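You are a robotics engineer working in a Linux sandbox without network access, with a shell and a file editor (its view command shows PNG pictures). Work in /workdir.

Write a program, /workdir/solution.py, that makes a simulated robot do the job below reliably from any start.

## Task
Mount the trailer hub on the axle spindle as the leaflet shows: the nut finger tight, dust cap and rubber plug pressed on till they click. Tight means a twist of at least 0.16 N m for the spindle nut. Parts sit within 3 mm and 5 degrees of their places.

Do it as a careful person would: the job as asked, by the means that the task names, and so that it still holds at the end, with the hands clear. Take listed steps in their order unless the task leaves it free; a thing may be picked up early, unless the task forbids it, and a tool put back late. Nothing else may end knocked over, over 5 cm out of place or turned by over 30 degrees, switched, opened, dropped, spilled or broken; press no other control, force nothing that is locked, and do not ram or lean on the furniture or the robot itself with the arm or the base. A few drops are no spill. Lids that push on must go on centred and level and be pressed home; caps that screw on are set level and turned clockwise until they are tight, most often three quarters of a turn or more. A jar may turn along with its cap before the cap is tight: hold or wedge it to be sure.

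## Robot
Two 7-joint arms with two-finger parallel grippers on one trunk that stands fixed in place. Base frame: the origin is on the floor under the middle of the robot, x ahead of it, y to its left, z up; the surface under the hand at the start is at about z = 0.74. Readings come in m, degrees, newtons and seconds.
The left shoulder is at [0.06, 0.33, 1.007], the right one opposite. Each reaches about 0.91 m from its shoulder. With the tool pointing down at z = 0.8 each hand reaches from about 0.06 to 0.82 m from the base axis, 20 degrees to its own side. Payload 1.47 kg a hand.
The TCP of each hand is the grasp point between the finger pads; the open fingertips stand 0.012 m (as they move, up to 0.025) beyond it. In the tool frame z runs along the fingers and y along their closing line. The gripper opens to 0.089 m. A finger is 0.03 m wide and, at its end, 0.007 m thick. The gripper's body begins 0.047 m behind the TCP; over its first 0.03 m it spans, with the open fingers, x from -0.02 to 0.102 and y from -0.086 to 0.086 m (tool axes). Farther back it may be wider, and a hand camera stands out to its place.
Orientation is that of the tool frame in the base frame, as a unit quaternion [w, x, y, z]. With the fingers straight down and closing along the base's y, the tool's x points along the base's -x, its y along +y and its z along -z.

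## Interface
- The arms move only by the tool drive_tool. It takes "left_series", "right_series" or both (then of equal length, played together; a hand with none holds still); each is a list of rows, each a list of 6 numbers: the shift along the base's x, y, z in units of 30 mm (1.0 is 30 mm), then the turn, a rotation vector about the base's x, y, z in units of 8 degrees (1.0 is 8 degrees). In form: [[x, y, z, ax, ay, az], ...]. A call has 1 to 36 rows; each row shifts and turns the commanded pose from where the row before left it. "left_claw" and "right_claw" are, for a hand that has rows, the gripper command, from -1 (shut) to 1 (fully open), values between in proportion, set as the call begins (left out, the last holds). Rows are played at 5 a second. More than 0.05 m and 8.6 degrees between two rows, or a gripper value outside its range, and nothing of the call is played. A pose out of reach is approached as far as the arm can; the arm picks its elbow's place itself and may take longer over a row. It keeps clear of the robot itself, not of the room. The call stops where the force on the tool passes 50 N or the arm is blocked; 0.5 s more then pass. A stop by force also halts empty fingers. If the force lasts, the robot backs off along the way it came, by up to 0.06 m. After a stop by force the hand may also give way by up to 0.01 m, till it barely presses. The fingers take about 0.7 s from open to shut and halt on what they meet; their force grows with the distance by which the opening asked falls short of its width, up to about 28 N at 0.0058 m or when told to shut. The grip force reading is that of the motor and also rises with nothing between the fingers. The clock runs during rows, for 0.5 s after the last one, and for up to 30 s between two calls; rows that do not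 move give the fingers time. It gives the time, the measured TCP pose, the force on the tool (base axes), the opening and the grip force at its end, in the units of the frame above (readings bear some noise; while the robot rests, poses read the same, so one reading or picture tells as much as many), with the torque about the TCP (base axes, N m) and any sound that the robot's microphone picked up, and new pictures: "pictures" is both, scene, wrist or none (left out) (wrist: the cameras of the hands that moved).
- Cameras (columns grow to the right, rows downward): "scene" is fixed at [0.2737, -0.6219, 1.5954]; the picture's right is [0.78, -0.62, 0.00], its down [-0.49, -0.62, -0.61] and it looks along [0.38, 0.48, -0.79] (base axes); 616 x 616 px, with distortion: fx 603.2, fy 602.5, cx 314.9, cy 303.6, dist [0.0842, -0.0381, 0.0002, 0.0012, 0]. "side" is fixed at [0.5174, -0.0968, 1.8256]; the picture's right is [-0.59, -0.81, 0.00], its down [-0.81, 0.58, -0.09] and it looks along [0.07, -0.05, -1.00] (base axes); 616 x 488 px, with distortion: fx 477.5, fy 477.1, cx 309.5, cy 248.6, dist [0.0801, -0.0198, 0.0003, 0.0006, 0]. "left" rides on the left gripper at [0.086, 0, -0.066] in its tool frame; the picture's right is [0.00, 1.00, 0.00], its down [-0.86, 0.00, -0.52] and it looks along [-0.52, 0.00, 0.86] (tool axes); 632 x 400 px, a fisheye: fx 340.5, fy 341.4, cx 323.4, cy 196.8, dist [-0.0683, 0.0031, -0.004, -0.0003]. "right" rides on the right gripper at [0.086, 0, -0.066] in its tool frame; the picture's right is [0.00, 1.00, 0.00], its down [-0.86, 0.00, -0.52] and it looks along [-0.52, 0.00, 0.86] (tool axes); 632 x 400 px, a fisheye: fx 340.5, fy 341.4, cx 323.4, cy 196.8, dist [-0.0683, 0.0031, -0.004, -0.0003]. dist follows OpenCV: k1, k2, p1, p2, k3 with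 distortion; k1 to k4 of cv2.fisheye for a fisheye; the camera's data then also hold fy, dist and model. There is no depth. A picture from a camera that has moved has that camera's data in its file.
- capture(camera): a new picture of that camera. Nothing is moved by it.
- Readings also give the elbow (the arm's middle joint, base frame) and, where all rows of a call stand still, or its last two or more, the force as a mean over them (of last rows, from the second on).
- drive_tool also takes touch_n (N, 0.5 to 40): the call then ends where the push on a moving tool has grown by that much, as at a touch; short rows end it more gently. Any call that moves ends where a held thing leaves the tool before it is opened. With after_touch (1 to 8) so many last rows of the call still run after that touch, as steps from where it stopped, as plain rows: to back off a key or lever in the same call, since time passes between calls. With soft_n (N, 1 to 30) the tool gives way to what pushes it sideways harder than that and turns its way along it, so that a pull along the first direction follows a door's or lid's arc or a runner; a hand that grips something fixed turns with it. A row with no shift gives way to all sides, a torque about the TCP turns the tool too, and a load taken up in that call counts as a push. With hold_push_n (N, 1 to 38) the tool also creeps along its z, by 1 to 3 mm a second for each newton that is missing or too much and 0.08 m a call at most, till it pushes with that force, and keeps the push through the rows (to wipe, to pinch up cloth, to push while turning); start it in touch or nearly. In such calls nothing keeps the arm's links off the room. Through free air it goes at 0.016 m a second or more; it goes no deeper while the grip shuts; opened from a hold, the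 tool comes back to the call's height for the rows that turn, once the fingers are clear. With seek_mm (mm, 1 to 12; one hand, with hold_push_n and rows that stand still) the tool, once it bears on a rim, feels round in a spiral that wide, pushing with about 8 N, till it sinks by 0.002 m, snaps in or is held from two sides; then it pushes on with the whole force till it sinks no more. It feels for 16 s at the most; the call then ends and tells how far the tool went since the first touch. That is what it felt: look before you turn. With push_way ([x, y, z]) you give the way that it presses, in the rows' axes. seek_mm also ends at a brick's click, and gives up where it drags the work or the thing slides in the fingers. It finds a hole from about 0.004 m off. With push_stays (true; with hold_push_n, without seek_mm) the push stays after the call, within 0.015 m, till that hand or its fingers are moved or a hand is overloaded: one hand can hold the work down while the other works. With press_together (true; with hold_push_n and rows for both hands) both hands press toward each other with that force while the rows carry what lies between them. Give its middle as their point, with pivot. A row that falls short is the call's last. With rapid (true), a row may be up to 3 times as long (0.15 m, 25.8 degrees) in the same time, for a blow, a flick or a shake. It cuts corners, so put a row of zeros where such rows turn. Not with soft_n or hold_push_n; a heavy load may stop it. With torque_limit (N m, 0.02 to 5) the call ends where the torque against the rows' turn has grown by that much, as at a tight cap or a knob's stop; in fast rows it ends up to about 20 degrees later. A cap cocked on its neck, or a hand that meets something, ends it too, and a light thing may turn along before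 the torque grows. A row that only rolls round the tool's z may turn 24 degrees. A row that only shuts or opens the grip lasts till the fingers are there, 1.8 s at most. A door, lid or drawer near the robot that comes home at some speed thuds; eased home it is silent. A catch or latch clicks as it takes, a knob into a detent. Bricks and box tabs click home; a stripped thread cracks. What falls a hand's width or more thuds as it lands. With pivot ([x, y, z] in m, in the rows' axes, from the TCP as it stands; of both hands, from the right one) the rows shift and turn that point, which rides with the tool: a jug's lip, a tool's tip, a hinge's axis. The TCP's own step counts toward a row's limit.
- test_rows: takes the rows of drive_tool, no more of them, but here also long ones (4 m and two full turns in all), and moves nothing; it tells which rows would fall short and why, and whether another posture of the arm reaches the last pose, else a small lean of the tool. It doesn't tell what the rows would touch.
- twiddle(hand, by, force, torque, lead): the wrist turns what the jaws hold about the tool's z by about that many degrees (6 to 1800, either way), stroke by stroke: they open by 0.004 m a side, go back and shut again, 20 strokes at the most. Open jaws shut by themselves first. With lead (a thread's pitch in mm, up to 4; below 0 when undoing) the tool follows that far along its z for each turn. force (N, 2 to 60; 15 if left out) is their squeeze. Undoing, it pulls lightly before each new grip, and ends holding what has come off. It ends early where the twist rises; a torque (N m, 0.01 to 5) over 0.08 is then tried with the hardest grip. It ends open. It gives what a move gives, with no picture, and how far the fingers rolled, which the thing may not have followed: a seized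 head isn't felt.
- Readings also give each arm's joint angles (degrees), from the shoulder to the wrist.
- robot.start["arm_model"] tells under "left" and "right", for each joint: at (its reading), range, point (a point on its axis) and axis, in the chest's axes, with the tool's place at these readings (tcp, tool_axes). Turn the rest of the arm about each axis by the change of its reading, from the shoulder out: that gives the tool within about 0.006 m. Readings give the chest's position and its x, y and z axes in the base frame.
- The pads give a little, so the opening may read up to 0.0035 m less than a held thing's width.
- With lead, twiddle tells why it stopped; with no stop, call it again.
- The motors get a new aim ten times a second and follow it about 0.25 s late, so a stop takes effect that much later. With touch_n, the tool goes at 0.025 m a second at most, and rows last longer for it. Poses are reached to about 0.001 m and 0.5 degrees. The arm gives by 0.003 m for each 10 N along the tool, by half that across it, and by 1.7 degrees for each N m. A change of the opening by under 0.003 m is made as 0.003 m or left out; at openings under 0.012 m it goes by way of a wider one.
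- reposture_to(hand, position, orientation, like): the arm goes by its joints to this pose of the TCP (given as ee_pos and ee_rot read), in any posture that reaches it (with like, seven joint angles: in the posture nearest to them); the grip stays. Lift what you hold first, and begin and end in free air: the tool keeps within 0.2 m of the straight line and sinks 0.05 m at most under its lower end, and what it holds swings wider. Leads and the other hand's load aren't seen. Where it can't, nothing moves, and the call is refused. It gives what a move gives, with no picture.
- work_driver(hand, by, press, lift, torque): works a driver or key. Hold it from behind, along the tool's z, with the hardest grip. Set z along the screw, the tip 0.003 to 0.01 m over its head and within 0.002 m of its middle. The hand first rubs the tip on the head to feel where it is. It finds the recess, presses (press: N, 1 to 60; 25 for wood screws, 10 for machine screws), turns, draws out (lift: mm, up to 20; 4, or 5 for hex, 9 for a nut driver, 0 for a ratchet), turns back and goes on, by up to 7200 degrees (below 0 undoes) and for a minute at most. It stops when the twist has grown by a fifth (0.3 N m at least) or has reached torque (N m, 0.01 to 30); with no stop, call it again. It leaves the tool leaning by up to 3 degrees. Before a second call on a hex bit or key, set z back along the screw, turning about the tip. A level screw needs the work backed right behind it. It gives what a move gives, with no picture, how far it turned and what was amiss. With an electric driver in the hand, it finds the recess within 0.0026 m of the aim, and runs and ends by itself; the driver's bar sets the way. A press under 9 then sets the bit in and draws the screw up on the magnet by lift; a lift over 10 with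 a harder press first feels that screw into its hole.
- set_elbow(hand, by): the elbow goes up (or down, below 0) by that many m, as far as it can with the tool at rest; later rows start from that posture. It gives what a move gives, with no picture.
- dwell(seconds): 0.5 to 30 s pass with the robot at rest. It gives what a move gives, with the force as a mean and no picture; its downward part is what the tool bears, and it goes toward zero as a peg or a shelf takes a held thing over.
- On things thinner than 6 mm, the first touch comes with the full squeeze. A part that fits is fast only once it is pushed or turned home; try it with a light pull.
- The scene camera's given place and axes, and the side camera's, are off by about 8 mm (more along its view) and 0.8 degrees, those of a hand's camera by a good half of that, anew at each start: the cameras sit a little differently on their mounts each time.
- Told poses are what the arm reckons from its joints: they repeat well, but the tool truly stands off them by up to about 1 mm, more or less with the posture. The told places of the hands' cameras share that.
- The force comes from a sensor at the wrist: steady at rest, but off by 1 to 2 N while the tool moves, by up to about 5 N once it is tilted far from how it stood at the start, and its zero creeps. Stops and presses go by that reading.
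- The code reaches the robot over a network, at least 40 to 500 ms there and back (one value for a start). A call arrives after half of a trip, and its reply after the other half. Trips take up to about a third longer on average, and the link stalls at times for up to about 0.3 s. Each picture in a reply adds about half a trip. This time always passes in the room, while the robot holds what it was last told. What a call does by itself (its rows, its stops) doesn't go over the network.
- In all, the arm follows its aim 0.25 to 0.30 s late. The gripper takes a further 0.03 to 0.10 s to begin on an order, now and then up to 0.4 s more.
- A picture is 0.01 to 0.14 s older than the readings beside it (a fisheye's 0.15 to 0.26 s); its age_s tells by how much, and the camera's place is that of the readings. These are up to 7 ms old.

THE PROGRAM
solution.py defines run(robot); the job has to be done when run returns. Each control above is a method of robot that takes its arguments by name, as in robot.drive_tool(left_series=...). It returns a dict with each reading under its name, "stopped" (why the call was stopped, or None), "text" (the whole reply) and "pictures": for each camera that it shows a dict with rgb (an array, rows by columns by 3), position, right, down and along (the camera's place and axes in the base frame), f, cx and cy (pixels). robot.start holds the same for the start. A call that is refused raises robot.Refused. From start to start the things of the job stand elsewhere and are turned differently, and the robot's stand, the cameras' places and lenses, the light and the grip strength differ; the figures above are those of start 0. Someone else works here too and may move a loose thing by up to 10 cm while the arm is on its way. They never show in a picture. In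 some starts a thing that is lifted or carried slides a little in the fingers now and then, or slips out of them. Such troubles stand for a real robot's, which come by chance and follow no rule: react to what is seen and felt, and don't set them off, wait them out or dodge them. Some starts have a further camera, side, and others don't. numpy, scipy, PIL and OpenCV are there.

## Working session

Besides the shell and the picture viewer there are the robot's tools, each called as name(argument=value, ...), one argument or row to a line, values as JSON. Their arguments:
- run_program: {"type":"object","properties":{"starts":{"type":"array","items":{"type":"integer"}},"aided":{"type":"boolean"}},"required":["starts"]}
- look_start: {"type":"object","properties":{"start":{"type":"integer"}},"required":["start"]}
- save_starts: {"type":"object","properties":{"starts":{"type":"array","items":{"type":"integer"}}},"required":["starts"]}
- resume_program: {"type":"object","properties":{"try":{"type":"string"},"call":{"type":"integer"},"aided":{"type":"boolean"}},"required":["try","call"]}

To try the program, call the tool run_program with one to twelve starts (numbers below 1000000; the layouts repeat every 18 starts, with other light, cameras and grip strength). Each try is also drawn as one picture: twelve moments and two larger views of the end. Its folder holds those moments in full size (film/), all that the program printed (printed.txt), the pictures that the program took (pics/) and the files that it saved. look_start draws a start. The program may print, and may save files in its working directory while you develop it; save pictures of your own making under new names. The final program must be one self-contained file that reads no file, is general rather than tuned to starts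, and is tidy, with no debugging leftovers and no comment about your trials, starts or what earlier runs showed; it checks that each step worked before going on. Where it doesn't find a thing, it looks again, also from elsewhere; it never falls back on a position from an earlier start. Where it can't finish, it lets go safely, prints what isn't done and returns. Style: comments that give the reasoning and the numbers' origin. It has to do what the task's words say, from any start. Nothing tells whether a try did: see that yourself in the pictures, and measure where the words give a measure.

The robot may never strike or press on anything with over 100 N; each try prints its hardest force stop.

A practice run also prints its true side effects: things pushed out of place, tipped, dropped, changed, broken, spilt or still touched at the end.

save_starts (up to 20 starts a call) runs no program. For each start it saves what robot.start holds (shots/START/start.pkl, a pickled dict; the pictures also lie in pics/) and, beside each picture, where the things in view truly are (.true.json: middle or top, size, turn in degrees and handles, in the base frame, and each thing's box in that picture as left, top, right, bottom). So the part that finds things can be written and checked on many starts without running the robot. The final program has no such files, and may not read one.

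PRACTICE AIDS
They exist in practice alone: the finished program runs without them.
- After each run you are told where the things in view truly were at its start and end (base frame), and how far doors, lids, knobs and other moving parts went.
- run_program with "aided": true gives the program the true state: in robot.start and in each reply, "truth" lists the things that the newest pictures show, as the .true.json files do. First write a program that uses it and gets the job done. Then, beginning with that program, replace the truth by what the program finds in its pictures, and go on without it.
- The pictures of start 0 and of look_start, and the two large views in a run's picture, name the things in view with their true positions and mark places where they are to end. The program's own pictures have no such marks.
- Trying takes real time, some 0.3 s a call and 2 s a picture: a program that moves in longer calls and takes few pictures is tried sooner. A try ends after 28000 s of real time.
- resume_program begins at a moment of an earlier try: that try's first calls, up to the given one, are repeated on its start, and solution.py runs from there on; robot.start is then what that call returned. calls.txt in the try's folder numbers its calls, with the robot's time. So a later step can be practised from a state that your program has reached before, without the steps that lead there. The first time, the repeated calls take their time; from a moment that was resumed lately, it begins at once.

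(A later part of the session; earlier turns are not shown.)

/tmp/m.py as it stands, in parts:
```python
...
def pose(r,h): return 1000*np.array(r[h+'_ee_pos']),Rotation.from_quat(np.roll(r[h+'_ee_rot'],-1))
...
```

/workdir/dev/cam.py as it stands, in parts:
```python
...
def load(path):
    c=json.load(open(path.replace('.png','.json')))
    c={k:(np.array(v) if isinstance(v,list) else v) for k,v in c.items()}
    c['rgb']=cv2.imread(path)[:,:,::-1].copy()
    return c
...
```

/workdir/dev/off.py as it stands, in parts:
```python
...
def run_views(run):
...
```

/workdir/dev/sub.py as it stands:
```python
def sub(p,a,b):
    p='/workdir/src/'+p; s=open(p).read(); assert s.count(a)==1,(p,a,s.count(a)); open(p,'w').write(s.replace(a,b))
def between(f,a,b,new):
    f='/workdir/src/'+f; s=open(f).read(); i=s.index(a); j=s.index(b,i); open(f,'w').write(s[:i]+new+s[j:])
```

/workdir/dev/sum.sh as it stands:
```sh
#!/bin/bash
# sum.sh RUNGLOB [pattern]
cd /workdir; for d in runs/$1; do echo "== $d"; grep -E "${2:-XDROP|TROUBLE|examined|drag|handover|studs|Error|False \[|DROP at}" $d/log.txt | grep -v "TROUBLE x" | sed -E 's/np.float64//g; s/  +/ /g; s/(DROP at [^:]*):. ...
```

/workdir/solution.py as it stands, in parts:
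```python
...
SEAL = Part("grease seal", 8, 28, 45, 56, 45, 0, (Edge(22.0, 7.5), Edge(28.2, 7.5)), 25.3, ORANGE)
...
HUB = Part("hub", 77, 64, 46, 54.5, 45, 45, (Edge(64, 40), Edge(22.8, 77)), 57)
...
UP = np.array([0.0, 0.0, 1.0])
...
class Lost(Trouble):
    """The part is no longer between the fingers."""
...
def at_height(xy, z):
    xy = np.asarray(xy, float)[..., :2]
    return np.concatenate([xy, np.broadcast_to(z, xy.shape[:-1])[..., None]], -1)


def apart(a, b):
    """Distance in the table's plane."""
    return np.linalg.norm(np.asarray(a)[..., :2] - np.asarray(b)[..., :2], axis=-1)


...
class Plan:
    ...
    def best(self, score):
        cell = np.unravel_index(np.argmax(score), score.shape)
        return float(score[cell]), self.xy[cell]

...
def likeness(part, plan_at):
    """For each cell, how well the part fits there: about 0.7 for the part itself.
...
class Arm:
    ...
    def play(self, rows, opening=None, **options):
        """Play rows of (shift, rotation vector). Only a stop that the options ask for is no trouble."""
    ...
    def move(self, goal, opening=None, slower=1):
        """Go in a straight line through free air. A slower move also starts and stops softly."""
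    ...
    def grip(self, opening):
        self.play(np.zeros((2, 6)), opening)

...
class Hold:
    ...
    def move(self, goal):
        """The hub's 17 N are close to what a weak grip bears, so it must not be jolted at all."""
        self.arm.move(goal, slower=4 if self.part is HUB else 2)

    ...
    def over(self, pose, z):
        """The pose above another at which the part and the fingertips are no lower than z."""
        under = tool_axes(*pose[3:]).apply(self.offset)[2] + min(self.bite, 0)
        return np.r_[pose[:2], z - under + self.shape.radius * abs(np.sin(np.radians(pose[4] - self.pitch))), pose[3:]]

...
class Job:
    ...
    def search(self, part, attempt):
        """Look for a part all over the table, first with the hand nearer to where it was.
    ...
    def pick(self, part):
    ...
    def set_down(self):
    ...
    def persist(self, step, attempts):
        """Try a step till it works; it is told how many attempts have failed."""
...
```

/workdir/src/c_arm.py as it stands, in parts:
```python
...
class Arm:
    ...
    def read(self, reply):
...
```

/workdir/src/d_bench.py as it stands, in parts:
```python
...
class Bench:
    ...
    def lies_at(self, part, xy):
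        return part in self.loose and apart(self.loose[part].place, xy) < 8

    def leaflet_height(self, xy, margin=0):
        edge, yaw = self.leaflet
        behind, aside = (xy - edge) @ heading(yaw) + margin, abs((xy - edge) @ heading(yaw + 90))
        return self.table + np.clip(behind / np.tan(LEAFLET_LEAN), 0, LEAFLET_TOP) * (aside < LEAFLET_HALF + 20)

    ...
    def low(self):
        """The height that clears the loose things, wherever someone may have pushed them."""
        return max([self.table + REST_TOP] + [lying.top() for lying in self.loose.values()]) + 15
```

run_program(
  starts=[131,136,145,146],
  aided=true,
)

```text
start 131: the program ran to its end; ended at 1902 s after 893 calls; force stops 0; side effects: none; picture: runs/032_start131/film.png
truly, at the start (base frame, m): grease seal middle [0.445, -0.435, 0.744], turned -138.0 degrees; large bearing middle [0.444, 0.071, 0.748], turned 151.0 degrees; trailer hub middle [0.604, 0.121, 0.778], turned -128.0 degrees; small bearing middle [0.635, -0.234, 0.747], turned -20.0 degrees; thrust washer middle [0.586, -0.355, 0.762], turned -104.0 degrees; nut retainer middle [0.465, -0.539, 0.745], turned 152.0 degrees; spindle nut middle [0.438, 0.31, 0.747], turned 27.0 degrees; dust cap middle [0.439, -0.254, 0.76], turned 34.0 degrees; grease plug middle [0.608, -0.013, 0.746], turned 58.0 degrees
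truly, at the end (base frame, m): grease seal middle [0.51, -0.13, 0.789], turned -145.0 degrees; large bearing middle [0.51, -0.13, 0.802], turned 104.0 degrees; trailer hub middle [0.509, -0.13, 0.824], turned 165.0 degrees; small bearing middle [0.51, -0.13, 0.855], turned -113.0 degrees; thrust washer middle [0.511, -0.13, 0.864], turned 7.0 degrees; nut retainer middle [0.51, -0.13, 0.878], turned -173.0 degrees; spindle nut middle [0.51, -0.13, 0.874], turned -64.0 degrees; dust cap middle [0.509, -0.13, 0.877], turned 74.0 degrees; grease plug middle [0.509, -0.13, 0.901], turned 162.0 degrees; washer rest middle [0.586, -0.355, 0.75], turned -104.0 degrees
All parts are mounted.
893 calls; ['87 TROUBLE x', '174 TROUBLE a part slipped out of the right hand', '255 TROUBLE x', '343 TROUBLE x', '414 TROUBLE x', '484 TROUBLE x']

start 136: the program ran to its end; ended at 847 s after 376 calls; force stops 0; side effects: none; picture: runs/032_start136/film.png
truly, at the start (base frame, m): grease seal middle [0.792, -0.439, 0.744], turned 32.0 degrees; large bearing middle [0.507, 0.197, 0.748], turned -173.0 degrees; trailer hub middle [0.509, -0.138, 0.778], turned 96.0 degrees; small bearing middle [0.461, -0.314, 0.747], turned -83.0 degrees; thrust washer middle [0.663, -0.201, 0.762], turned -81.0 degrees; nut retainer middle [0.618, -0.292, 0.745], turned 37.0 degrees; spindle nut middle [0.513, 0.304, 0.747], turned -158.0 degrees; dust cap middle [0.509, -0.466, 0.76], turned -6.0 degrees; grease plug middle [0.491, 0.404, 0.746], turned -86.0 degrees
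truly, at the end (base frame, m): 
Not done, as a part slipped out of the right hand. Still to be mounted: grease seal, large bearing, hub, small bearing, washer, nut, nut retainer, dust cap, rubber plug
376 calls; ['98 TROUBLE x', '161 TROUBLE the grease seal is not in the hand', '213 TROUBLE the grease seal is no longer where it was', '253 TROUBLE the grease seal is not in the hand', '293 TROUBLE the grease seal is not in the hand', '333 TROUBLE the grease seal is not in the hand']

start 145: the program ran to its end; ended at 3928 s after 1470 calls; force stops 0; side effects: hb cap on the floor; hb inner was dropped, not set down; hb outer was dropped, not set down; hb hub was dropped, not set down; picture: runs/032_start145/film.png
truly, at the start (base frame, m): grease seal middle [0.676, -0.284, 0.744], turned -28.0 degrees; large bearing middle [0.437, 0.216, 0.748], turned 11.0 degrees; trailer hub middle [0.628, 0.269, 0.778], turned -168.0 degrees; small bearing middle [0.701, -0.175, 0.747], turned 97.0 degrees; thrust washer middle [0.602, -0.128, 0.762], turned -63.0 degrees; nut retainer middle [0.551, -0.388, 0.745], turned -125.0 degrees; spindle nut middle [0.574, 0.15, 0.747], turned 78.0 degrees; dust cap middle [0.437, -0.245, 0.76], turned 127.0 degrees; grease plug middle [0.436, 0.056, 0.746], turned -142.0 degrees
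truly, at the end (base frame, m): grease seal middle [0.61, 0.02, 0.789], turned 131.0 degrees; large bearing middle [0.61, 0.02, 0.802], turned 102.0 degrees; trailer hub middle [0.611, 0.021, 0.824], turned 90.0 degrees; small bearing middle [0.61, 0.02, 0.855], turned 106.0 degrees; thrust washer middle [0.61, 0.02, 0.864], turned -41.0 degrees; nut retainer middle [0.611, 0.02, 0.878], turned -138.0 degrees; spindle nut middle [0.61, 0.02, 0.874], turned -173.0 degrees; dust cap middle [1.205, -0.729, 0.028], turned -129.0 degrees; grease plug middle [0.436, 0.056, 0.746], turned -142.0 degrees
Not done, as the dust cap is not seen on the spindle. Still to be mounted: dust cap, rubber plug
1470 calls; ['86 TROUBLE x', '180 TROUBLE the grease seal is not in the hand', '220 TROUBLE the grease seal is not in the hand', '326 TROUBLE x', '421 TROUBLE x', '506 TROUBLE x']

start 146: the program ran to its end; ended at 2979 s after 1183 calls; force stops 0; side effects: none; picture: runs/032_start146/film.png
truly, at the start (base frame, m): grease seal middle [0.604, -0.412, 0.744], turned 107.0 degrees; large bearing middle [0.639, 0.433, 0.748], turned 4.0 degrees; trailer hub middle [0.459, -0.053, 0.778], turned -76.0 degrees; small bearing middle [0.692, -0.396, 0.747], turned 58.0 degrees; thrust washer middle [0.604, -0.177, 0.762], turned -108.0 degrees; nut retainer middle [0.399, -0.37, 0.745], turned 148.0 degrees; spindle nut middle [0.68, 0.316, 0.747], turned 36.0 degrees; dust cap middle [0.72, -0.2, 0.76], turned -173.0 degrees; grease plug middle [0.694, 0.126, 0.746], turned -21.0 degrees
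truly, at the end (base frame, m): grease seal middle [0.61, -0.03, 0.789], turned 74.0 degrees; large bearing middle [0.61, -0.03, 0.802], turned -44.0 degrees; trailer hub middle [0.611, -0.029, 0.824], turned -88.0 degrees; small bearing middle [0.61, -0.03, 0.855], turned 13.0 degrees; thrust washer middle [0.611, -0.03, 0.864], turned -167.0 degrees; nut retainer middle [0.611, -0.03, 0.878], turned -10.0 degrees; spindle nut middle [0.61, -0.03, 0.874], turned -68.0 degrees; dust cap middle [0.611, -0.029, 0.877], turned -144.0 degrees; grease plug middle [0.611, -0.029, 0.901], turned -113.0 degrees
All parts are mounted.
1183 calls; ['90 TROUBLE x', '141 TROUBLE the grease seal is not where it was set down', '243 TROUBLE a part slipped out of the left hand', '348 TROUBLE x', '474 TROUBLE x', '514 TROUBLE something lies where the small bearing was to go']
```

```bash
cd /workdir; dev/sum.sh '032_*' 'XDROP|TROUBLE|drag|Error|False \[|DROP at' 130
```

```text
== runs/032_start131
 DROP at [0.3407, 0.4387, 1.0398] [0.4876, -0.2311, 0.8553]
87 XDROP grease seal r 102 z 92 spindle [ 508.25 -131.25] -> [ 485. -235. 758.] t31
110 choose grease seal right [ 484.49 -235.16 775.85 -152.07 0. ] False [-2.06 0. 20.75] -30.95
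 DROP at [0.3407, 0.4385, 1.0398] [0.4728, -0.0225, 0.8569]
174 TROUBLE a part slipped out of the right hand
 DROP at [0.5462, -0.0338, 0.9545] [0.3397, -0.4402, 1.0402]
255 XDROP hub r 106 z 146 spindle [ 508.25 -131.25] -> [559. 162. 778.] t180
278 examined hub False [558.73 162.19 777.94] 0.00 true [559. 162. 778.] t180
 DROP at [0.3393, 0.44, 1.0398] [0.5179, -0.1386, 0.9322]
343 XDROP small bearing r 12 z 164 spindle [ 508.25 -131.25] -> [ 684. -192. 747.] t0
 DROP at [0.3392, 0.44, 1.0398] [0.5432, -0.2335, 0.9281]
414 XDROP washer r 108 z 170 spindle [ 508.25 -131.25] -> [ 544. -233. 741.] t0
 DROP at [0.4918, -0.0177, 0.9106] [0.3398, -0.4402, 1.0388]
484 XDROP nut r 115 z 142 spindle [ 508.25 -131.25] -> [506. -15. 747.] t0
581 XDROP nut retainer r 130 z 55 spindle [ 508.25 -131.25] -> [ 494. -261. 745.] t0
647 XDROP dust cap r 119 z 68 spindle [ 508.25 -131.25] -> [ 429. -238. 760.] t0
 DROP at [0.3401, 0.4394, 1.0402] [0.5767, -0.0499, 0.8189]
733 TROUBLE a part slipped out of the right hand
757 choose rubber plug left [575.09 -46.73 772.7 92.18 -20. ] False [ 1.81 0. 28.02] 16.14
 DROP at [0.5854, 0.0301, 0.8025] [0.3412, -0.4396, 1.0405]
772 TROUBLE a part slipped out of the left hand
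796 examined rubber plug False [618.06 103.11 745.94] 0.00 true [618. 103. 746.] t180
 DROP at [0.4508, 0.1952, 1.0135] [0.4499, -0.2299, 1.0126]
812 TROUBLE a part slipped out of the left hand
== runs/032_start136
98 XDROP grease seal r 159 z 92 spindle [660.25 -30.25] -> [ 669. -185. 765.] t20
121 choose grease seal right [ 668.83 -183.61 785.67 -97.74 0. ] False [-1.36 -0. 24.08] -19.82
161 TROUBLE the grease seal is not in the hand
186 choose grease seal right [ 666.96 -137.08 767.88 -261.76 -0. ] False [ 0.96 -0. 21.2 ] 13.87
213 TROUBLE the grease seal is no longer where it was
253 TROUBLE the grease seal is not in the hand
293 TROUBLE the grease seal is not in the hand
333 TROUBLE the grease seal is not in the hand
 DROP at [0.3402, 0.4408, 1.0395] [0.6526, -0.1262, 0.7957]
372 TROUBLE a part slipped out of the right hand
== runs/032_start145
86 XDROP grease seal r 118 z 92 spindle [610.75 20.25] -> [ 614. -102. 763.] t17
139 choose grease seal right [ 613.21 -102.85 775.92 -114.07 0. ] False [-1.15 0. 15.15] -16.73
 DROP at [0.3401, 0.4398, 1.0388] [0.6124, -0.0678, 0.8557]
180 TROUBLE the grease seal is not in the hand
220 TROUBLE the grease seal is not in the hand
251 choose grease seal left [571.35 -86.69 773.97 120.12 0. ] False [ 1.31 0. 24.1 ] 19.19
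326 XDROP large bearing r 45 z 164 spindle [610.75 20.25] -> [533. 139. 748.] t180
357 examined large bearing False [533.54 139.34 747.71] 0.00 true [533. 139. 748.] t180
421 XDROP hub r 72 z 165 spindle [610.75 20.25] -> None
444 examined hub False [519.4 144.42 778.21] 0.00 true None
 DROP at [0.3391, 0.4397, 1.04] [0.6614, -0.0914, 0.931]
506 XDROP small bearing r 122 z 163 spindle [610.75 20.25] -> [652. -63. 753.] t20
529 choose small bearing right [650.93 -71.49 774.46 -92.17 -20. ] False [-0.21 0. 29.26] -1.49
531 choose small bearing right [ 652.02 -70.17 775.74 -262.17 0. ] False [-8.5 -0.44 28.84] -18.25
535 choose small bearing right [650.97 -70.47 771.64 -92.17 -20. ] False [-0.21 0. 26.26] -1.49
537 choose small bearing right [ 652.02 -70.17 775.74 -262.17 0. ] False [-8.5 -0.44 28.84] -18.25
539 choose small bearing right [650.93 -71.49 774.46 -92.17 -20. ] False [-0.21 0. 29.26] -1.49
541 TROUBLE the small bearing does not lie still
541 choose small bearing right [ 652.02 -70.17 775.74 -262.17 0. ] False [-8.5 -0.44 28.84] -18.25
543 choose small bearing right [650.93 -71.49 774.46 -92.17 -20. ] False [-0.21 0. 29.26] -1.49
545 choose small bearing right [ 652.02 -70.17 775.74 -262.17 0. ] False [-8.5 -0.44 28.84] -18.25
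547 choose small bearing right [650.93 -71.49 774.46 -92.17 -20. ] False [-0.21 0. 29.26] -1.49
549 TROUBLE no hand can get at the small bearing
549 drag small bearing right [ 668.32 -52.77 790.17 -220. 0. ] [38.3 32.14 0. ]
561 drag small bearing right [ 667.57 -93.83 780.47 -240. -10. ] [ 25. -43.3 0. ]
573 drag small bearing right [ 663.94 -91.23 779.44 -160. 0. ] [ 25. -43.3 0. ]
585 drag small bearing right [ 665.7 -94.13 778.97 -160. 0. ] [ 25. -43.3 0. ]
597 drag small bearing right [ 668.61 -94.92 778.97 -160. 0. ] [ 25. -43.3 0. ]
653 XDROP washer r 145 z 61 spindle [610.75 20.25] -> [ 600. -122. 762.] t0
700 choose washer right [ 599.3 -123.54 781.19 -157.07 -0. ] False [ 0.01 -0.01 20.11] 0.28
768 XDROP nut r 62 z 164 spindle [610.75 20.25] -> [729. 138. 754.] t90
828 drag nut left [726.05 139.67 794.95 160. 0. ] [-45.68 20.34 0. ]
840 drag nut left [688.95 156.38 794.95 160. 0. ] [ 45.68 -20.34 0. ]
852 drag nut left [729.8 139.67 794.95 160. 0. ] [-45.68 20.34 0. ]
864 drag nut left [690.83 154.5 794.95 160. 0. ] [ 45.68 -20.34 0. ]
876 drag nut left [730.18 138.42 794.9 160. 0. ] [-40.45 29.39 0. ]
888 drag nut left [698.72 164.02 794.9 160. 0. ] [ 40.45 -29.39 0. ]
900 drag nut left [738.84 137.06 796.67 160. -10. ] [-45.68 20.34 0. ]
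912 TROUBLE no hand can bring the nut to the spindle
964 XDROP nut retainer r 25 z 164 spindle [610.75 20.25] -> None
987 choose nut retainer left [577.45 -64.25 768.41 90. 10. ] False [11.96 -0. 27.03] 10.00
998 TROUBLE the fingers met something on their way down to the nut retainer
1023 drag nut retainer left [566.98 -75.05 774.97 60. 0. ] [-46.98 -17.1 0. ]
 DROP at [0.3392, 0.4401, 1.0398] [0.5515, -0.0691, 0.9145]
 DROP at [0.3392, 0.4401, 1.0398] [0.5511, -0.0693, 0.9288]
1086 XDROP dust cap r 107 z 135 spindle [610.75 20.25] -> [ 956. -688. 43.] t43
1146 TROUBLE the dust cap is not seen on the spindle
1206 TROUBLE the dust cap is not seen on the spindle
1271 TROUBLE the dust cap is not seen on the spindle
1335 TROUBLE the dust cap is not seen on the spindle
1401 TROUBLE the dust cap is not seen on the spindle
1468 TROUBLE the dust cap is not seen on the spindle
== runs/032_start146
 DROP at [0.3389, 0.4384, 1.0409] [0.6089, -0.0627, 0.9294]
90 XDROP grease seal r 33 z 164 spindle [609.75 -29.25] -> [ 580. -107. 755.] t178
113 choose grease seal left [ 579.51 -106.33 776.29 108.19 0. ] False [ 0.26 0. 24.31] 3.76
141 TROUBLE the grease seal is not where it was set down
164 drag grease seal right [ 570.59 -105.82 780.59 -160. 0. ] [50. 0. 0.]
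178 choose grease seal right [ 616.69 -106.51 770.98 -270.31 0. ] False [-1.19 0. 21.14] -17.30
 DROP at [0.6402, 0.4335, 0.8092] [0.3399, -0.44, 1.0392]
243 TROUBLE a part slipped out of the left hand
348 XDROP hub r 84 z 164 spindle [609.75 -29.25] -> None
371 drag hub left [539.48 -41.75 865.37 140. 0. ] [47.55 15.45 0. ]
386 drag hub left [535.77 -42.1 857.37 140. 0. ] [47.55 15.45 0. ]
400 choose hub left [511.45 -44.13 822.8 159.84 -0. ] False [11.04 -4.02 75.14] 10.81
 DROP at [0.3397, 0.44, 1.0393] [0.6319, -0.1289, 0.9321]
474 XDROP small bearing r 102 z 165 spindle [609.75 -29.25] -> [ 657. -114. 753.] t19
497 choose small bearing right [ 657.69 -118.96 772.28 -88.07 -20. ] False [-0.22 -0. 26.26] -1.60
499 choose small bearing right [ 658.79 -114.83 779.5 -58.07 -20. ] False [-6.54 1.26 31.64] -3.93
514 TROUBLE something lies where the small bearing was to go
554 choose washer right [ 604.39 -180.2 784.09 -160. 0. ] False [ 0. 0. 23.11] 0.00
581 TROUBLE the washer is no longer where it was
625 XDROP washer r 24 z 165 spindle [609.75 -29.25] -> [ 665. -120. 741.] t0
648 drag washer right [ 679.58 -131.04 767.24 -200. 0. ] [ 38.3 -32.14 0. ]
695 TROUBLE the washer is not in the hand
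795 XDROP nut r 120 z 56 spindle [609.75 -29.25] -> [634. 88. 747.] t0
 DROP at [0.3399, 0.4398, 1.0396] [0.5746, -0.0849, 0.9296]
884 XDROP nut retainer r 66 z 164 spindle [609.75 -29.25] -> None
907 examined nut retainer False [ 516.01 -169.84 745.48] 0.00 true None
 DROP at [0.3397, 0.4406, 1.0401] [0.5442, -0.1117, 1.0049]
937 TROUBLE a part slipped out of the right hand
1023 XDROP dust cap r 145 z 84 spindle [609.75 -29.25] -> [ 688. -152. 760.] t0
 DROP at [0.6734, 0.0854, 0.8961] [0.3409, -0.4387, 1.0396]
1111 XDROP rubber plug r 131 z 129 spindle [609.75 -29.25] -> [673. 86. 746.] t0
```

```bash
cd /workdir; grep -E "^ *(1[2-9][0-9]|2[0-9][0-9]|3[0-9][0-9]) " runs/032_start136/log.txt | grep -v -E "stray|pose|silh|seen|ease" | sed -E 's/np.float64//g; s/  +/ /g' | cut -c1-170 | head -50
```

```text
125 traced [ 668.65 -184.96 761.59] [ 668.53 -184.91 761.93] 0.93 err [ 0. -0.5 -0.9] t20
131 gripped 45.20 1.90 [-1.57 -0. 25.02]
132 orange 0.19
132 spot [ 673. -390. 763.97 -180. -19.82]
148 traced [ 679.77 -388.43 739.91] [ 680.05 -388.7 740.11] 0.95 err [-0.2 -1.3 -0.1] t0
155 gripped 45.60 1.90 [-0.78 0. 24.49]
156 orange 0.25
161 orange 0.00
190 traced [ 667.1 -138.03 746.68] [ 667.51 -138.51 747.62] 0.99 err [ 0.6 -0.4 -0.6] t14
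196 gripped 45.60 1.60 [ 0.83 0. 22.92]
197 orange 0.29
197 spot [ 683.31 -393.31 762.36 -225. 13.87]
213 traced [ 681.41 -388.35 739.91] [ 680.98 -388.52 739.54] 0.32 err [ 43.8 -56.9 0.4] t0
240 traced [ 629.43 -435.43 739.91] [ 628.92 -435.51 740.24] 0.95 err [ 0.6 -1.6 -0.2] t0
247 gripped 45.60 1.40 [-0.62 0. 23.79]
248 orange 0.23
253 orange 0.00
280 traced [ 662.34 -129.62 739.91] [ 662.87 -129.67 740.94] 0.99 err [-0.3 -0.9 -0.9] t180
287 gripped 45.60 1.60 [-0.23 0. 23.69]
288 orange 0.22
293 orange 0.00
320 traced [ 659.67 -128.48 739.91] [ 659.18 -127.86 740.35] 0.98 err -
327 gripped 45.60 0.80 [-0.01 0. 23.89]
328 orange 0.22
333 orange 0.00
362 traced [ 653.47 -127.11 739.91] [ 653.08 -126.53 740.49] 0.96 err [-0.5 -0.1 -0.5] t180
369 gripped 46.10 2.70 [ 0.26 0. 23.29]
370 orange 0.21
372 TROUBLE a part slipped out of the right hand
```

```bash
cd /workdir; grep -E "^ *(1[3-9][0-9]|2[0-6][0-9]) " runs/032_start145/log.txt | grep -v -E "stray|pose|silh|seen|ease" | sed -E 's/np.float64//g; s/  +/ /g' | cut -c1-150 | head -30; echo;  grep -E "^ *(52[89]|53[0-9]) " runs/032_start145/log.txt | grep -E "seen|exam" | sed -E 's/np.float64//g; s/  +/ /g' | cut -c1-150; echo; grep -E "^ *(49[6-9]|5[0-8][0-9]) " runs/032_start146/log.txt | grep -v -E "stray|pose|silh|ease" | sed -E 's/np.float64//g; s/  +/ /g' | cut -c1-150 | head -24
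```

```text
143 traced [ 612.74 -103.9 760.78] [ 612.18 -104.16 759.43] 0.91 err [-2.7 -0.8 -0.4] t17
149 gripped 45.60 2.30 [-1.57 -0. 15.62]
150 orange 0.09
150 spot [ 617.01 -290. 755.13 -180. -16.73]
166 traced [ 618.85 -288.99 739.71] [ 619.26 -289.44 740.57] 0.97 err [-1.7 0.4 -0.6] t0
173 gripped 46.00 2.60 [-0.09 -0. 24.19]
174 orange 0.22
 176 [play<move] heard: thud
180 orange 0.00
207 traced [ 620.07 -342.07 739.71] [ 619.07 -342.57 739.56] 0.97 err -
214 gripped 45.60 1.70 [ 0.03 -0. 24.29]
215 orange 0.17
220 orange 0.00
257 traced [572.01 -87.83 749.88] [572.95 -86.17 748.91] 0.87 err [ 0.6 -0.7 0.1] t19
263 gripped 46.00 2.90 [ 1. -0. 25.92]
264 orange 0.18
264 spot [465.36 -95.36 764.52 135. 19.19]

529 examined small bearing True [651.21 -64.07 754.01] 18.51 true [652. -63. 753.] t20
531 seen washer True [650.8 -66.19 760.71] 0.72
535 seen washer True [ 598.8 -129.19 760.71] 0.84
537 seen washer True [650.8 -66.19 760.71] 0.71
539 seen washer True [ 598.8 -129.19 760.71] 0.86

497 examined small bearing True [ 657.47 -112.56 754.65] 18.40 true [ 657. -114. 753.] t19
497 choose small bearing right [ 657.69 -118.96 772.28 -88.07 -20. ] False [-0.22 -0. 26.26] -1.60
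499 seen washer True [ 656.89 -114.7 760.98] 0.71
499 choose small bearing right [ 658.79 -114.83 779.5 -58.07 -20. ] False [-6.54 1.26 31.64] -3.93
503 traced [ 657.39 -110.2 747.53] [ 657.08 -110.9 746.61] 0.92 err [ 2.8 1.7 -0.2] t19
509 gripped 43.60 16.70 [-6.02 0. 31.81]
509 spot [ 583.7 -229.01 772.13 -165. -3.93]
514 TROUBLE something lies where the small bearing was to go
514 spot [ 663.83 -350. 772.13 -180. -3.93]
526 examined small bearing True [ 659.81 -347.39 747.48] 0.00 true [ 659. -348. 747.] t0
526 choose small bearing right [ 659.81 -347.39 768.24 -180. 0. ] True [ 0. 0. 28.26] 0
530 traced [ 659.31 -347.89 739.98] [ 660.07 -347.48 741.68] 0.92 err [ 1.1 -0.5 -2.2] t0
536 gripped 43.60 16.50 [-0.17 0. 28.02]
541 held small bearing 43.60 16.30 [-1.97 -0.3 0. ] 0.72 err [-1.8 -1.1 -0.1] t0
545 settled [ -0.2 -0.28 151.73]
546 lowered [ -0.36 -0.1 119.14] [0.3 0.3 1. ]
552 inspect small bearing [ 0.39 -0.2 0.69] 0.31 0.73 0.4898728 err [-0.8 -0.2 -2. ] t0
552 choose washer right [ 654.21 -112.29 781.61 -222. 10. ] True [ 7.13 0. 19.69] 10
554 seen washer True [ 604.39 -180.2 760.98] 0.84
554 choose washer right [ 604.39 -180.2 784.09 -160. 0. ] False [ 0. 0. 23.11] 0.00
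558 traced [ 603.89 -180.7 760.98] [ 603.6 -180.82 761.32] 0.98 err [-0.3 -0.3 -0.8] t0
564 gripped 37.60 16.80 [-0.76 -0. 25.42]
564 spot [ 680.76 -330. 765.4 -180. 0. ]
577 examined washer True [ 681.31 -330.19 741.48] 0.00 true [ 681. -331. 741.] t0
```

```bash
cd /workdir; cat > /tmp/a.py <<'E'
def note(*a): pass
exec(open('/workdir/dev/off.py').read())
calls,W,get=run_views('032_start136')
for n,nm,who,kw,r in calls:
    if (86<=n<=97 or 153<=n<=161 or 285<=n<=293 or 367<=n<=372) and nm!='capture': print(n,who[1:4],1000*np.array(r['right_ee_pos']),r['right_contact_force'],r['right_grip_width'],r['right_grasp_force'],(np.sum(kw.get('right_series',[[0]*6]),0)*[30,30,30,8,8,8]).round(),len(kw.get('right_series',[])),r.get('heard'))
ks=[k for k in W if 'check' in W[k][2]]; print(ks)
ims=[cv2.resize(get(k).rgb[130:400,170:470],None,fx=1,fy=1) for k in ks[:12]]
while len(ims)%4: ims.append(ims[0]*0)
cv2.imwrite('v/a.png',np.vstack([np.hstack(ims[i:i+4]) for i in range(0,len(ims),4)])[...,::-1])
E
python3 /tmp/a.py
```

```text
86 ['play', 'settle', 'pick'] [ 680.8 -429.   782.5] [0.4, 0.4, 0.1] 0.0743 0.1 [-0. -0. -4.  0.  0.  0.] 1 None
87 ['play', 'settle', 'pick'] [ 680.4 -428.6  780.4] [0.1, 0.4, 0.1] 0.0743 0.1 [-0.  0. -2.  0.  0.  0.] 1 None
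88 ['play', 'settle', 'pick'] [ 680.7 -428.8  776.6] [0.4, 0.7, 0.1] 0.0743 0.0 [ 0. -0. -3.  0.  0.  0.] 1 None
89 ['play', 'lower', 'take'] [ 681.5 -428.8  757.3] [0.1, 0.5, 0.5] 0.0743 0.1 [  0.   0. -22.   0.   0.   0.] 8 None
90 ['play', 'take', 'pick'] [ 680.3 -428.6  762.6] [-0.2, 0.7, -0.2] 0.0743 0.1 [0. 0. 6. 0. 0. 0.] 1 None
91 ['play', 'grip', 'take'] [ 680.4 -428.4  763.6] [-0.2, 0.7, 0.4] 0.0456 1.3 [0. 0. 0. 0. 0. 0.] 2 None
93 ['play', 'move', 'move'] [ 680.9 -428.6  855.2] [0.3, 0.2, 0.0] 0.0456 1.6 [ 0.  0. 92.  0. -0. -0.] 8 None
94 ['play', 'move', 'move'] [ 667.7 -188.6  855.2] [0.0, 0.1, -0.1] 0.0456 1.4 [-13. 240.   0.  -0.  -0.  21.] 16 None
95 ['play', 'grip', '_dcarry'] [ 667.8 -188.4  855.3] [0.1, 0.1, 0.0] 0.0616 0.0 [0. 0. 0. 0. 0. 0.] 2 None
96 ['play', 'grip', '_dcarry'] [ 667.7 -188.4  855.3] [0.1, 0.4, 0.1] 0.0816 0.0 [0. 0. 0. 0. 0. 0.] 2 None
97 ['play', 'move', 'rise'] [ 667.6 -188.8  929.3] [0.0, 0.6, 0.3] 0.0816 0.0 [ 0.  0. 74.  0.  0. -0.] 7 None
153 ['play', 'lower', 'take'] [ 680.6 -388.3  757.4] [0.6, 0.5, 0.8] 0.0741 0.2 [  0.   0. -23.   0.   0.   0.] 8 None
154 ['play', 'take', 'pick'] [ 680.1 -388.1  762.6] [0.5, 0.6, 0.1] 0.0741 0.0 [0. 0. 6. 0. 0. 0.] 1 None
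155 ['play', 'grip', 'take'] [ 680.8 -388.4  764.4] [0.9, -0.1, 2.5] 0.0456 1.9 [0. 0. 0. 0. 0. 0.] 2 None
157 ['play', 'move', 'move'] [ 680.2 -388.2  855.5] [0.8, 0.6, -0.5] 0.0456 1.3 [ 0.  0. 92. -0.  0. -0.] 8 None
158 ['play', 'move', 'move'] [ 666.9 -131.1  856. ] [0.4, 0.7, -0.1] 0.0448 0.0 [-14. 258.   1.  -0.   0.  29.] 16 None
159 ['play', 'move', 'move'] [ 666.9 -129.9  929.7] [0.5, 0.7, 0.0] 0.0448 0.0 [-0.  1. 73.  0. -0.  0.] 7 None
160 ['play', 'move', 'move'] [660.5 -29.4 928.4] [0.5, 0.5, -0.1] 0.0448 0.1 [ -6. 101.  -1.  -0.   0.  11.] 9 None
285 ['play', 'lower', 'take'] [ 663.5 -129.7  757.3] [0.1, 0.4, 1.1] 0.0741 0.4 [  0.   0. -23.   0.   0.   0.] 8 None
286 ['play', 'take', 'pick'] [ 662.6 -130.2  762.8] [-0.2, 0.5, -0.2] 0.0741 0.1 [0. 0. 6. 0. 0. 0.] 1 None
287 ['play', 'grip', 'take'] [ 662.9 -129.9  763.6] [0.8, 0.9, 1.4] 0.0456 1.6 [0. 0. 0. 0. 0. 0.] 2 None
289 ['play', 'move', 'move'] [ 662.9 -129.6  855.1] [0.4, 0.6, -0.6] 0.0448 0.2 [ 0.  0. 92.  0.  0.  0.] 8 None
290 ['play', 'move', 'move'] [661.8 -91.6 855.8] [-0.1, 0.5, -0.1] 0.0448 0.1 [-1. 38.  0. -0. -0. 46.] 16 None
291 ['play', 'move', 'move'] [661.4 -91.3 928.2] [0.2, 0.3, -0.1] 0.0448 0.1 [ 0.  0. 72.  0.  0.  0.] 7 None
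292 ['play', 'move', 'move'] [660.6 -29.8 927.5] [0.0, 0.3, -0.5] 0.0448 0.0 [-1. 62. -0. -0.  0. 74.] 23 None
367 ['play', 'lower', 'take'] [ 654.2 -126.2  757.4] [0.2, 1.1, 3.4] 0.0743 0.6 [  0.   0. -22.   0.   0.   0.] 8 None
368 ['play', 'take', 'pick'] [ 652.9 -126.6  760.2] [-0.2, 1.2, -0.6] 0.0741 0.0 [0. 0. 6. 0. 0. 0.] 1 None
369 ['play', 'grip', 'take'] [ 653.6 -126.2  763.2] [-0.5, 0.8, 4.3] 0.0461 2.7 [0. 0. 0. 0. 0. 0.] 2 None
371 ['play', 'move', 'move'] [ 652.6 -126.2  795.7] [0.1, 1.5, -0.6] 0.0448 0.1 [ 0.  0. 92.  0. -0. -0.] 8 None
[73, 92, 132, 156, 161, 197, 248, 253, 288, 293, 328, 333, 370]
```

View /workdir/v/a.png

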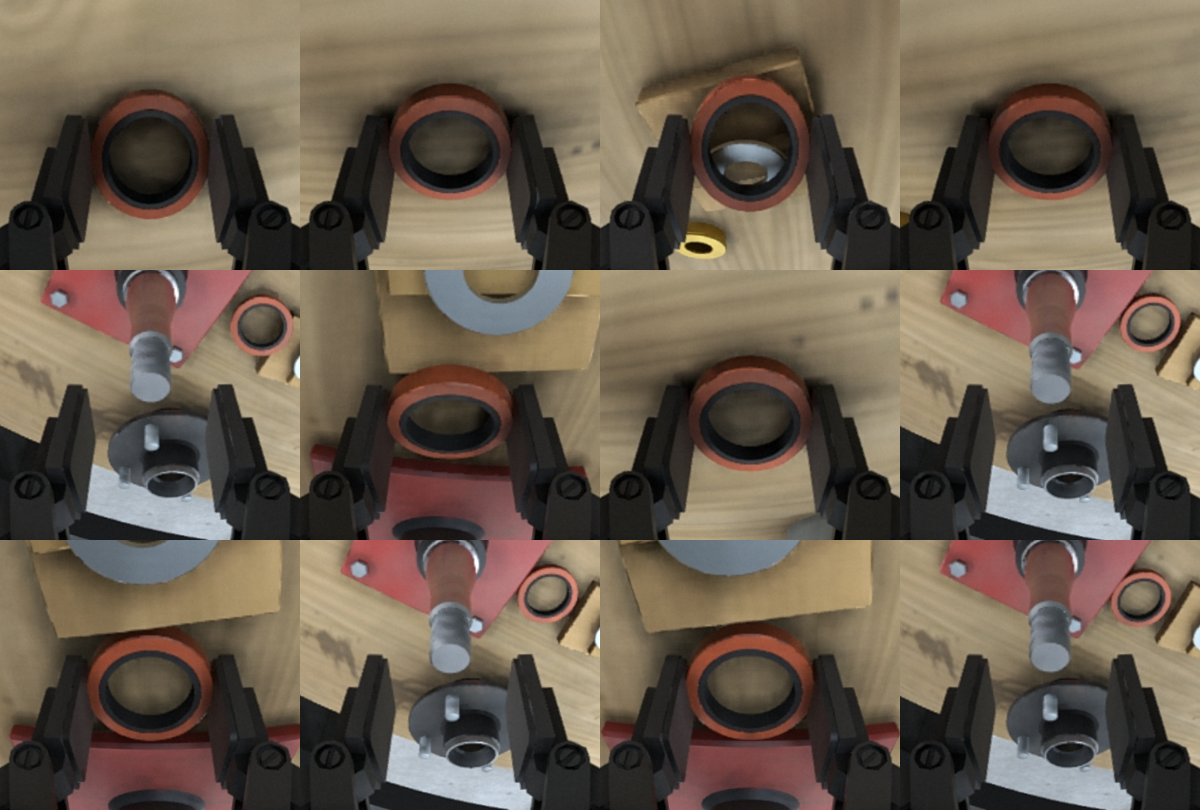

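```bash
cd /workdir; cat dev/slips.py | head -40; python3 - <<'E'
import glob,re,collections
S=collections.defaultdict(lambda: collections.defaultdict(str))
for d in sorted(glob.glob('runs/0[2-3]*')):
    try: L=open(d+'/log.txt').read().split('\n')
    except: continue
    st=d.split('start')[1]; part=None; held=False
    for l in L:
        m=re.match(r'\d+ choose ([a-z ]+) (left|right)',l)
        if m:
            if held: S[st]['seal' if 'seal' in part else 'other']+='.'; held=False
            part=m[1]
        if 'gripped' in l and part: held=True; n=int(l.split()[0]); w=l
        if held and ('XDROP' in l): S[st]['seal' if 'seal' in part else 'other']+='.'; held=False
        if held and 'TROUBLE' in l and ('slipped' in l or 'not in the hand' in l):
            if int(l.split()[0])>n+1 or 'slipped' in l: S[st]['seal' if 'seal' in part else 'other']+='X'
            held=False
for st in S:
    if 'X' in S[st]['seal']+S[st]['other']: print(st,S[st]['seal'],S[st]['other'])
print(len(S))
E
```

```text
import pickle,glob,re,sys,numpy as np
np.set_printoptions(precision=0,suppress=True)
picks={}
for d in sorted(sum([glob.glob(f'/workdir/runs/{a}_start*') for a in sys.argv[1:]],[])):
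    try: log=open(d+'/log.txt').read(); calls=pickle.load(open(d+'/calls.pkl','rb'))
    except Exception: continue
    if 'XDROP' in log: continue
    last=None
    for l in log.split('\n'):
        m=re.match(r'(\d+) choose (.*?) (left|right) (.*)',l)
        if m: last=m
        if last and ' gripped ' in l: picks.setdefault(last.group(2),[0,0])[0]+=1
        if ('TROUBLE a part slipped' in l or 'is not in the hand' in l) and last:
            n=int(l.split()[0]); h=last.group(3)
            seq=[(c[0],c[2][2],c[2][3],np.round(np.array(c[4][h+'_ee_pos'])*1000),round(1000*c[4][h+'_grip_width'],1),c[4][h+'_grasp_force'],c[4]['time_s']) for c in calls if int(last.group(1))<c[0]<=n and c[1]=='drive_tool']
            g=max([i for i,s in enumerate(seq) if s[1]=='grip' and s[2] in('take','pick')],default=None)
            if g is None: continue
            picks.setdefault(last.group(2),[0,0])[1]+=1
            print(d[14:],last.group(2)[:9],h[0],'|',' '.join(f"{s[3]-seq[g][3]}{s[4]}/{s[5]:.0f}@{s[6]-seq[g][6]:.0f}" for s in seq[g:g+7]).replace('. ',' ').replace('.]',']').replace('  ',' ')[:210])
print(picks)
131 ..X....... ............X.X....X..............XXX
135 X ....X...
142 ...X.... .........X...X...X...
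143 ..... ..X.X........XX
136 ..............X.XXXX .................X.....X
137 ...X... ................................................
144 .. .XX.......
145 ...XX.. .....................
146 ..... X..X....X.X............X.....
147 X. .......
12
```

```bash
cd /workdir; python3 - <<'E'
import glob,pickle,numpy as np
for d in sorted(glob.glob('runs/0[2-3]*')):
    try: C=pickle.load(open(d+'/calls.pkl','rb'))
    except: continue
    out=[]; last={}
    for n,nm,who,kw,r in C:
        if 'right_ee_pos' in r: last=r
        if nm=='capture' and 'check' in who:
            h=kw['camera']; t=[t for t in r.get('truth',[]) if t['name']=='grease seal']
            if t:
                dz=1000*(t[0]['centre'][2]-last[h+'_ee_pos'][2]); tl=t[0]['tilt']
                out.append(('| ' if 'take' in who else '')+('%.0f/%d/%.1f'%(dz,min(tl,180-tl),last[h+'_grasp_force']) if dz>-60 else 'X'))
    print(d[5:],' '.join(out))
E
```

```text
020_start127 | -21/0/2.3 -22/0/1.1
020_start134 | -20/0/1.5 X | -21/12/2.0 | -21/0/1.8 -21/1/1.2
020_start139 | -21/0/2.4 -21/0/2.1
020_start140 | -21/0/1.4 X | -21/0/2.1 -21/0/1.7
020_start141 | -21/0/1.5 X | -21/0/2.2 -23/0/1.6
021_start131 | -19/0/3.0 -19/0/2.0
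021_start135 | -18/0/5.6 -24/1/1.8
021_start142 | -19/0/1.9 -19/0/1.9
021_start143 | -19/0/5.9 -19/1/1.0
022_start131 
022_start142 
023_start131 
023_start142 
024_start131 | -20/0/2.1 | -15/56/1.7
024_start136 | -23/0/2.2 | -20/0/1.8 | -20/0/2.1 -19/0/1.8
024_start137 | -20/0/2.3 | -22/0/2.7 -22/0/2.0
024_start142 | -20/0/2.1 | -19/0/2.2 | -20/0/2.1 X | -20/0/2.0 -20/0/1.9
025_start144 | -20/0/2.4 -20/0/1.6
025_start145 | -20/0/2.9 -20/0/1.8
025_start146 | -21/0/2.7 -22/0/2.2
025_start147 | -19/0/0.1 | -20/0/1.7 -19/0/1.5
025_start148 | -20/0/2.0 -25/1/0.7
025_start149 | -20/0/2.5 -21/0/1.8
026_start143 | -19/0/2.4 -19/0/1.9
026_start144 | -20/0/2.8 -19/0/2.6
027_start143 
028_start143 
029_start131 | -21/0/2.5 | -20/0/2.2 -24/0/1.0
029_start136 | -23/0/2.3 | -21/0/2.3 | -24/0/2.3 | -20/0/2.3 -22/0/2.0
029_start137 | -19/0/3.3 | -19/0/2.8 | -20/0/2.6 -20/0/1.7
029_start143 | -20/0/1.8 | -21/0/2.6 | -20/0/2.0 -20/0/2.1
030_start131 | -20/0/1.9 | -20/0/1.9 -20/0/1.4
030_start136 | -24/0/1.6 | -20/0/2.1 | -21/21/1.7 | -20/0/1.6 -20/0/1.0
030_start137 | -19/0/2.6 | -23/0/2.8 -23/0/2.6
030_start142 | -20/0/2.1 | -23/20/1.8 | -20/0/1.7 -20/0/1.1
031_start136 
031_start137 
032_start131 | -19/0/1.1 | -19/28/1.2 | -20/0/2.1 -19/0/1.5
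032_start136 | -23/0/2.0 | -20/0/1.3 | -22/21/1.9 | -20/0/1.9 X | -20/14/1.6 | -20/0/1.4 X | -20/0/1.6 | -20/0/0.8 X | -19/0/2.7
032_start145 | -20/0/2.4 | -13/18/2.3 | -20/0/2.6 | -20/0/1.7 X | -23/19/2.9 | -20/0/2.3 -20/0/1.4
032_start146 | -21/0/1.8 | -22/2/1.5 | -23/17/3.5 | -21/0/2.1 -26/0/1.3
```

```bash
cd /workdir; cat > dev/exp_seal.py <<'E'

def _exp(robot):
    job = Job(robot); job.persist(job.survey, 3)
    def once(sq, attempt):
        if job.hold: job.set_down()
        if SEAL in job.bench.loose or job.search(SEAL, attempt):
            job.pick(SEAL); hold = job.hold; arm = hold.arm
            if sq < 45: arm.play([[0, 0, 2, 0, 0, 0]], sq); arm.grip(sq)
            def st():
                t = [t for t in arm.robot.capture(camera=arm.name)["truth"] if t["name"] == "grease seal"]
                return "%.0f/%d/%.1f/%.0f" % (1000 * t[0]["centre"][2] - arm.pose[2], min(t[0]["tilt"], 180 - t[0]["tilt"]), arm.grip_force, arm.opening) if t else "-"
            a = st(); up = hold.over(arm.pose, job.bench.low()); hold.move(up)
            for _ in range(2):
                hold.move(up + (-60, 0, 0, 40 * arm.side, 0)); hold.move(up)
            note("SEAL", sq, a, st())
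            if arm.grip_force < 0.5: raise Lost("gone")
            job.set_down()
    for k in range(15): job.persist(partial(once, (45, 36, 27)[k % 3]), 4)
E
python3 - <<'E'
import sys; sys.path[:0]=['/workdir/dev']
from sub import *
between('d_bench.py','''            finds += [(part, shape, z, np.where(where''','''            place = at_height(xy, z)
''','''            for shape, z, where in poses:
                score = np.where(where, likeness(shape, lambda height: plan_at(z + height)), -1)
                # One ring can pass for another, so the best fit claims its ground first. The hub, whose bore
                # looks like several parts, comes before all, and then the parts that lie where they lay.
                finds.append((part, shape, z, score + (score > self.SURE) * (2 * (part is HUB) + self.lies_at(part, plan.xy))))
        seen, taken = [], self.leaflet_height(plan.xy) > self.table
        for part, lying in self.loose.items():
            taken |= (lying.axis is not UP) & (apart(plan.xy, lying.place) < part.radius + 10)
        while finds:
            peaks = [plan.best(np.where(taken, -1, score)) for *_, score in finds]
            (score, xy), (part, shape, z, _) = max(zip(peaks, finds), key=lambda entry: entry[0][0])
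            if score < self.SURE:
                break
''')
E
dev/build.sh; cat dev/exp_seal.py >> solution.py
```

```text
1693 solution.py
```

run_program(
  starts=[136,140,141],
  aided=true,
)

```text
start 136: the program ran to its end; ended at 1394 s after 676 calls; force stops 0; side effects: none; picture: runs/033_start136/film.png
truly, at the start (base frame, m): grease seal middle [0.792, -0.439, 0.744], turned 32.0 degrees; large bearing middle [0.507, 0.197, 0.748], turned -173.0 degrees; trailer hub middle [0.509, -0.138, 0.778], turned 96.0 degrees; small bearing middle [0.461, -0.314, 0.747], turned -83.0 degrees; thrust washer middle [0.663, -0.201, 0.762], turned -81.0 degrees; nut retainer middle [0.618, -0.292, 0.745], turned 37.0 degrees; spindle nut middle [0.513, 0.304, 0.747], turned -158.0 degrees; dust cap middle [0.509, -0.466, 0.76], turned -6.0 degrees; grease plug middle [0.491, 0.404, 0.746], turned -86.0 degrees
truly, at the end (base frame, m): grease seal middle [0.681, -0.389, 0.744], turned 109.0 degrees; large bearing middle [0.507, 0.197, 0.748], turned -173.0 degrees; trailer hub middle [0.509, -0.138, 0.778], turned 96.0 degrees; small bearing middle [0.461, -0.314, 0.747], turned -83.0 degrees; thrust washer middle [0.663, -0.201, 0.762], turned -81.0 degrees; nut retainer middle [0.618, -0.292, 0.745], turned 37.0 degrees; spindle nut middle [0.513, 0.304, 0.747], turned -158.0 degrees; dust cap middle [0.509, -0.466, 0.76], turned -6.0 degrees; grease plug middle [0.491, 0.404, 0.746], turned -86.0 degrees; washer rest middle [0.663, -0.201, 0.75], turned -81.0 degrees; leaflet middle [0.984, -0.098, 0.873], turned -86.0 degrees
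676 calls; ['160 TROUBLE gone', '203 TROUBLE gone', '270 TROUBLE a part slipped out of the right hand', '341 TROUBLE a part slipped out of the right hand', '415 TROUBLE gone']

start 140: the program ran to its end; ended at 1424 s after 697 calls; force stops 0; side effects: none; picture: runs/033_start140/film.png
truly, at the start (base frame, m): grease seal middle [0.519, -0.37, 0.744], turned 12.0 degrees; large bearing middle [0.475, 0.187, 0.748], turned -80.0 degrees; trailer hub middle [0.66, 0.102, 0.778], turned 28.0 degrees; small bearing middle [0.519, -0.272, 0.747], turned 59.0 degrees; thrust washer middle [0.519, -0.163, 0.762], turned -80.0 degrees; nut retainer middle [0.615, -0.262, 0.745], turned -153.0 degrees; spindle nut middle [0.48, 0.064, 0.747], turned 114.0 degrees; dust cap middle [0.407, -0.155, 0.76], turned -84.0 degrees; grease plug middle [0.612, 0.27, 0.746], turned -129.0 degrees; washer rest middle [0.519, -0.163, 0.75], turned -80.0 degrees
truly, at the end (base frame, m): grease seal middle [0.501, -0.39, 0.744], turned 120.0 degrees; large bearing middle [0.475, 0.187, 0.748], turned -80.0 degrees; trailer hub middle [0.66, 0.102, 0.778], turned 28.0 degrees; small bearing middle [0.519, -0.271, 0.747], turned 59.0 degrees; thrust washer middle [0.519, -0.163, 0.762], turned -80.0 degrees; nut retainer middle [0.615, -0.262, 0.745], turned -153.0 degrees; spindle nut middle [0.48, 0.064, 0.747], turned 114.0 degrees; dust cap middle [0.407, -0.155, 0.76], turned -84.0 degrees; grease plug middle [0.612, 0.27, 0.746], turned -129.0 degrees; washer rest middle [0.519, -0.163, 0.75], turned -80.0 degrees
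697 calls; ['88 TROUBLE gone', '192 TROUBLE a part slipped out of the right hand', '261 TROUBLE gone', '383 TROUBLE gone', '427 TROUBLE gone']

start 141: the program ran to its end; ended at 1500 s after 731 calls; force stops 0; side effects: none; picture: runs/033_start141/film.png
truly, at the start (base frame, m): grease seal middle [0.527, -0.394, 0.744], turned -146.0 degrees; large bearing middle [0.374, 0.433, 0.748], turned 52.0 degrees; trailer hub middle [0.528, 0.479, 0.778], turned -111.0 degrees; small bearing middle [0.374, -0.086, 0.747], turned 128.0 degrees; thrust washer middle [0.57, -0.148, 0.762], turned -89.0 degrees; nut retainer middle [0.428, -0.377, 0.745], turned -120.0 degrees; spindle nut middle [0.4, 0.12, 0.747], turned 168.0 degrees; dust cap middle [0.309, -0.185, 0.76], turned 113.0 degrees; grease plug middle [0.301, 0.143, 0.746], turned -112.0 degrees; washer rest middle [0.57, -0.148, 0.75], turned -89.0 degrees
truly, at the end (base frame, m): grease seal middle [0.54, -0.33, 0.744], turned -22.0 degrees; large bearing middle [0.374, 0.433, 0.748], turned 52.0 degrees; trailer hub middle [0.528, 0.479, 0.778], turned -111.0 degrees; small bearing middle [0.374, -0.086, 0.747], turned 128.0 degrees; thrust washer middle [0.57, -0.148, 0.762], turned -89.0 degrees; nut retainer middle [0.428, -0.377, 0.745], turned -120.0 degrees; spindle nut middle [0.4, 0.12, 0.747], turned 168.0 degrees; dust cap middle [0.309, -0.185, 0.76], turned 113.0 degrees; grease plug middle [0.301, 0.143, 0.746], turned -112.0 degrees; washer rest middle [0.57, -0.148, 0.75], turned -89.0 degrees; leaflet middle [0.763, 0.036, 0.873], turned -86.0 degrees
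731 calls; ['88 TROUBLE gone', '131 TROUBLE gone', '174 TROUBLE gone', '296 TROUBLE gone', '477 TROUBLE a part slipped out of the right hand', '653 TROUBLE a part slipped out of the right hand']
```

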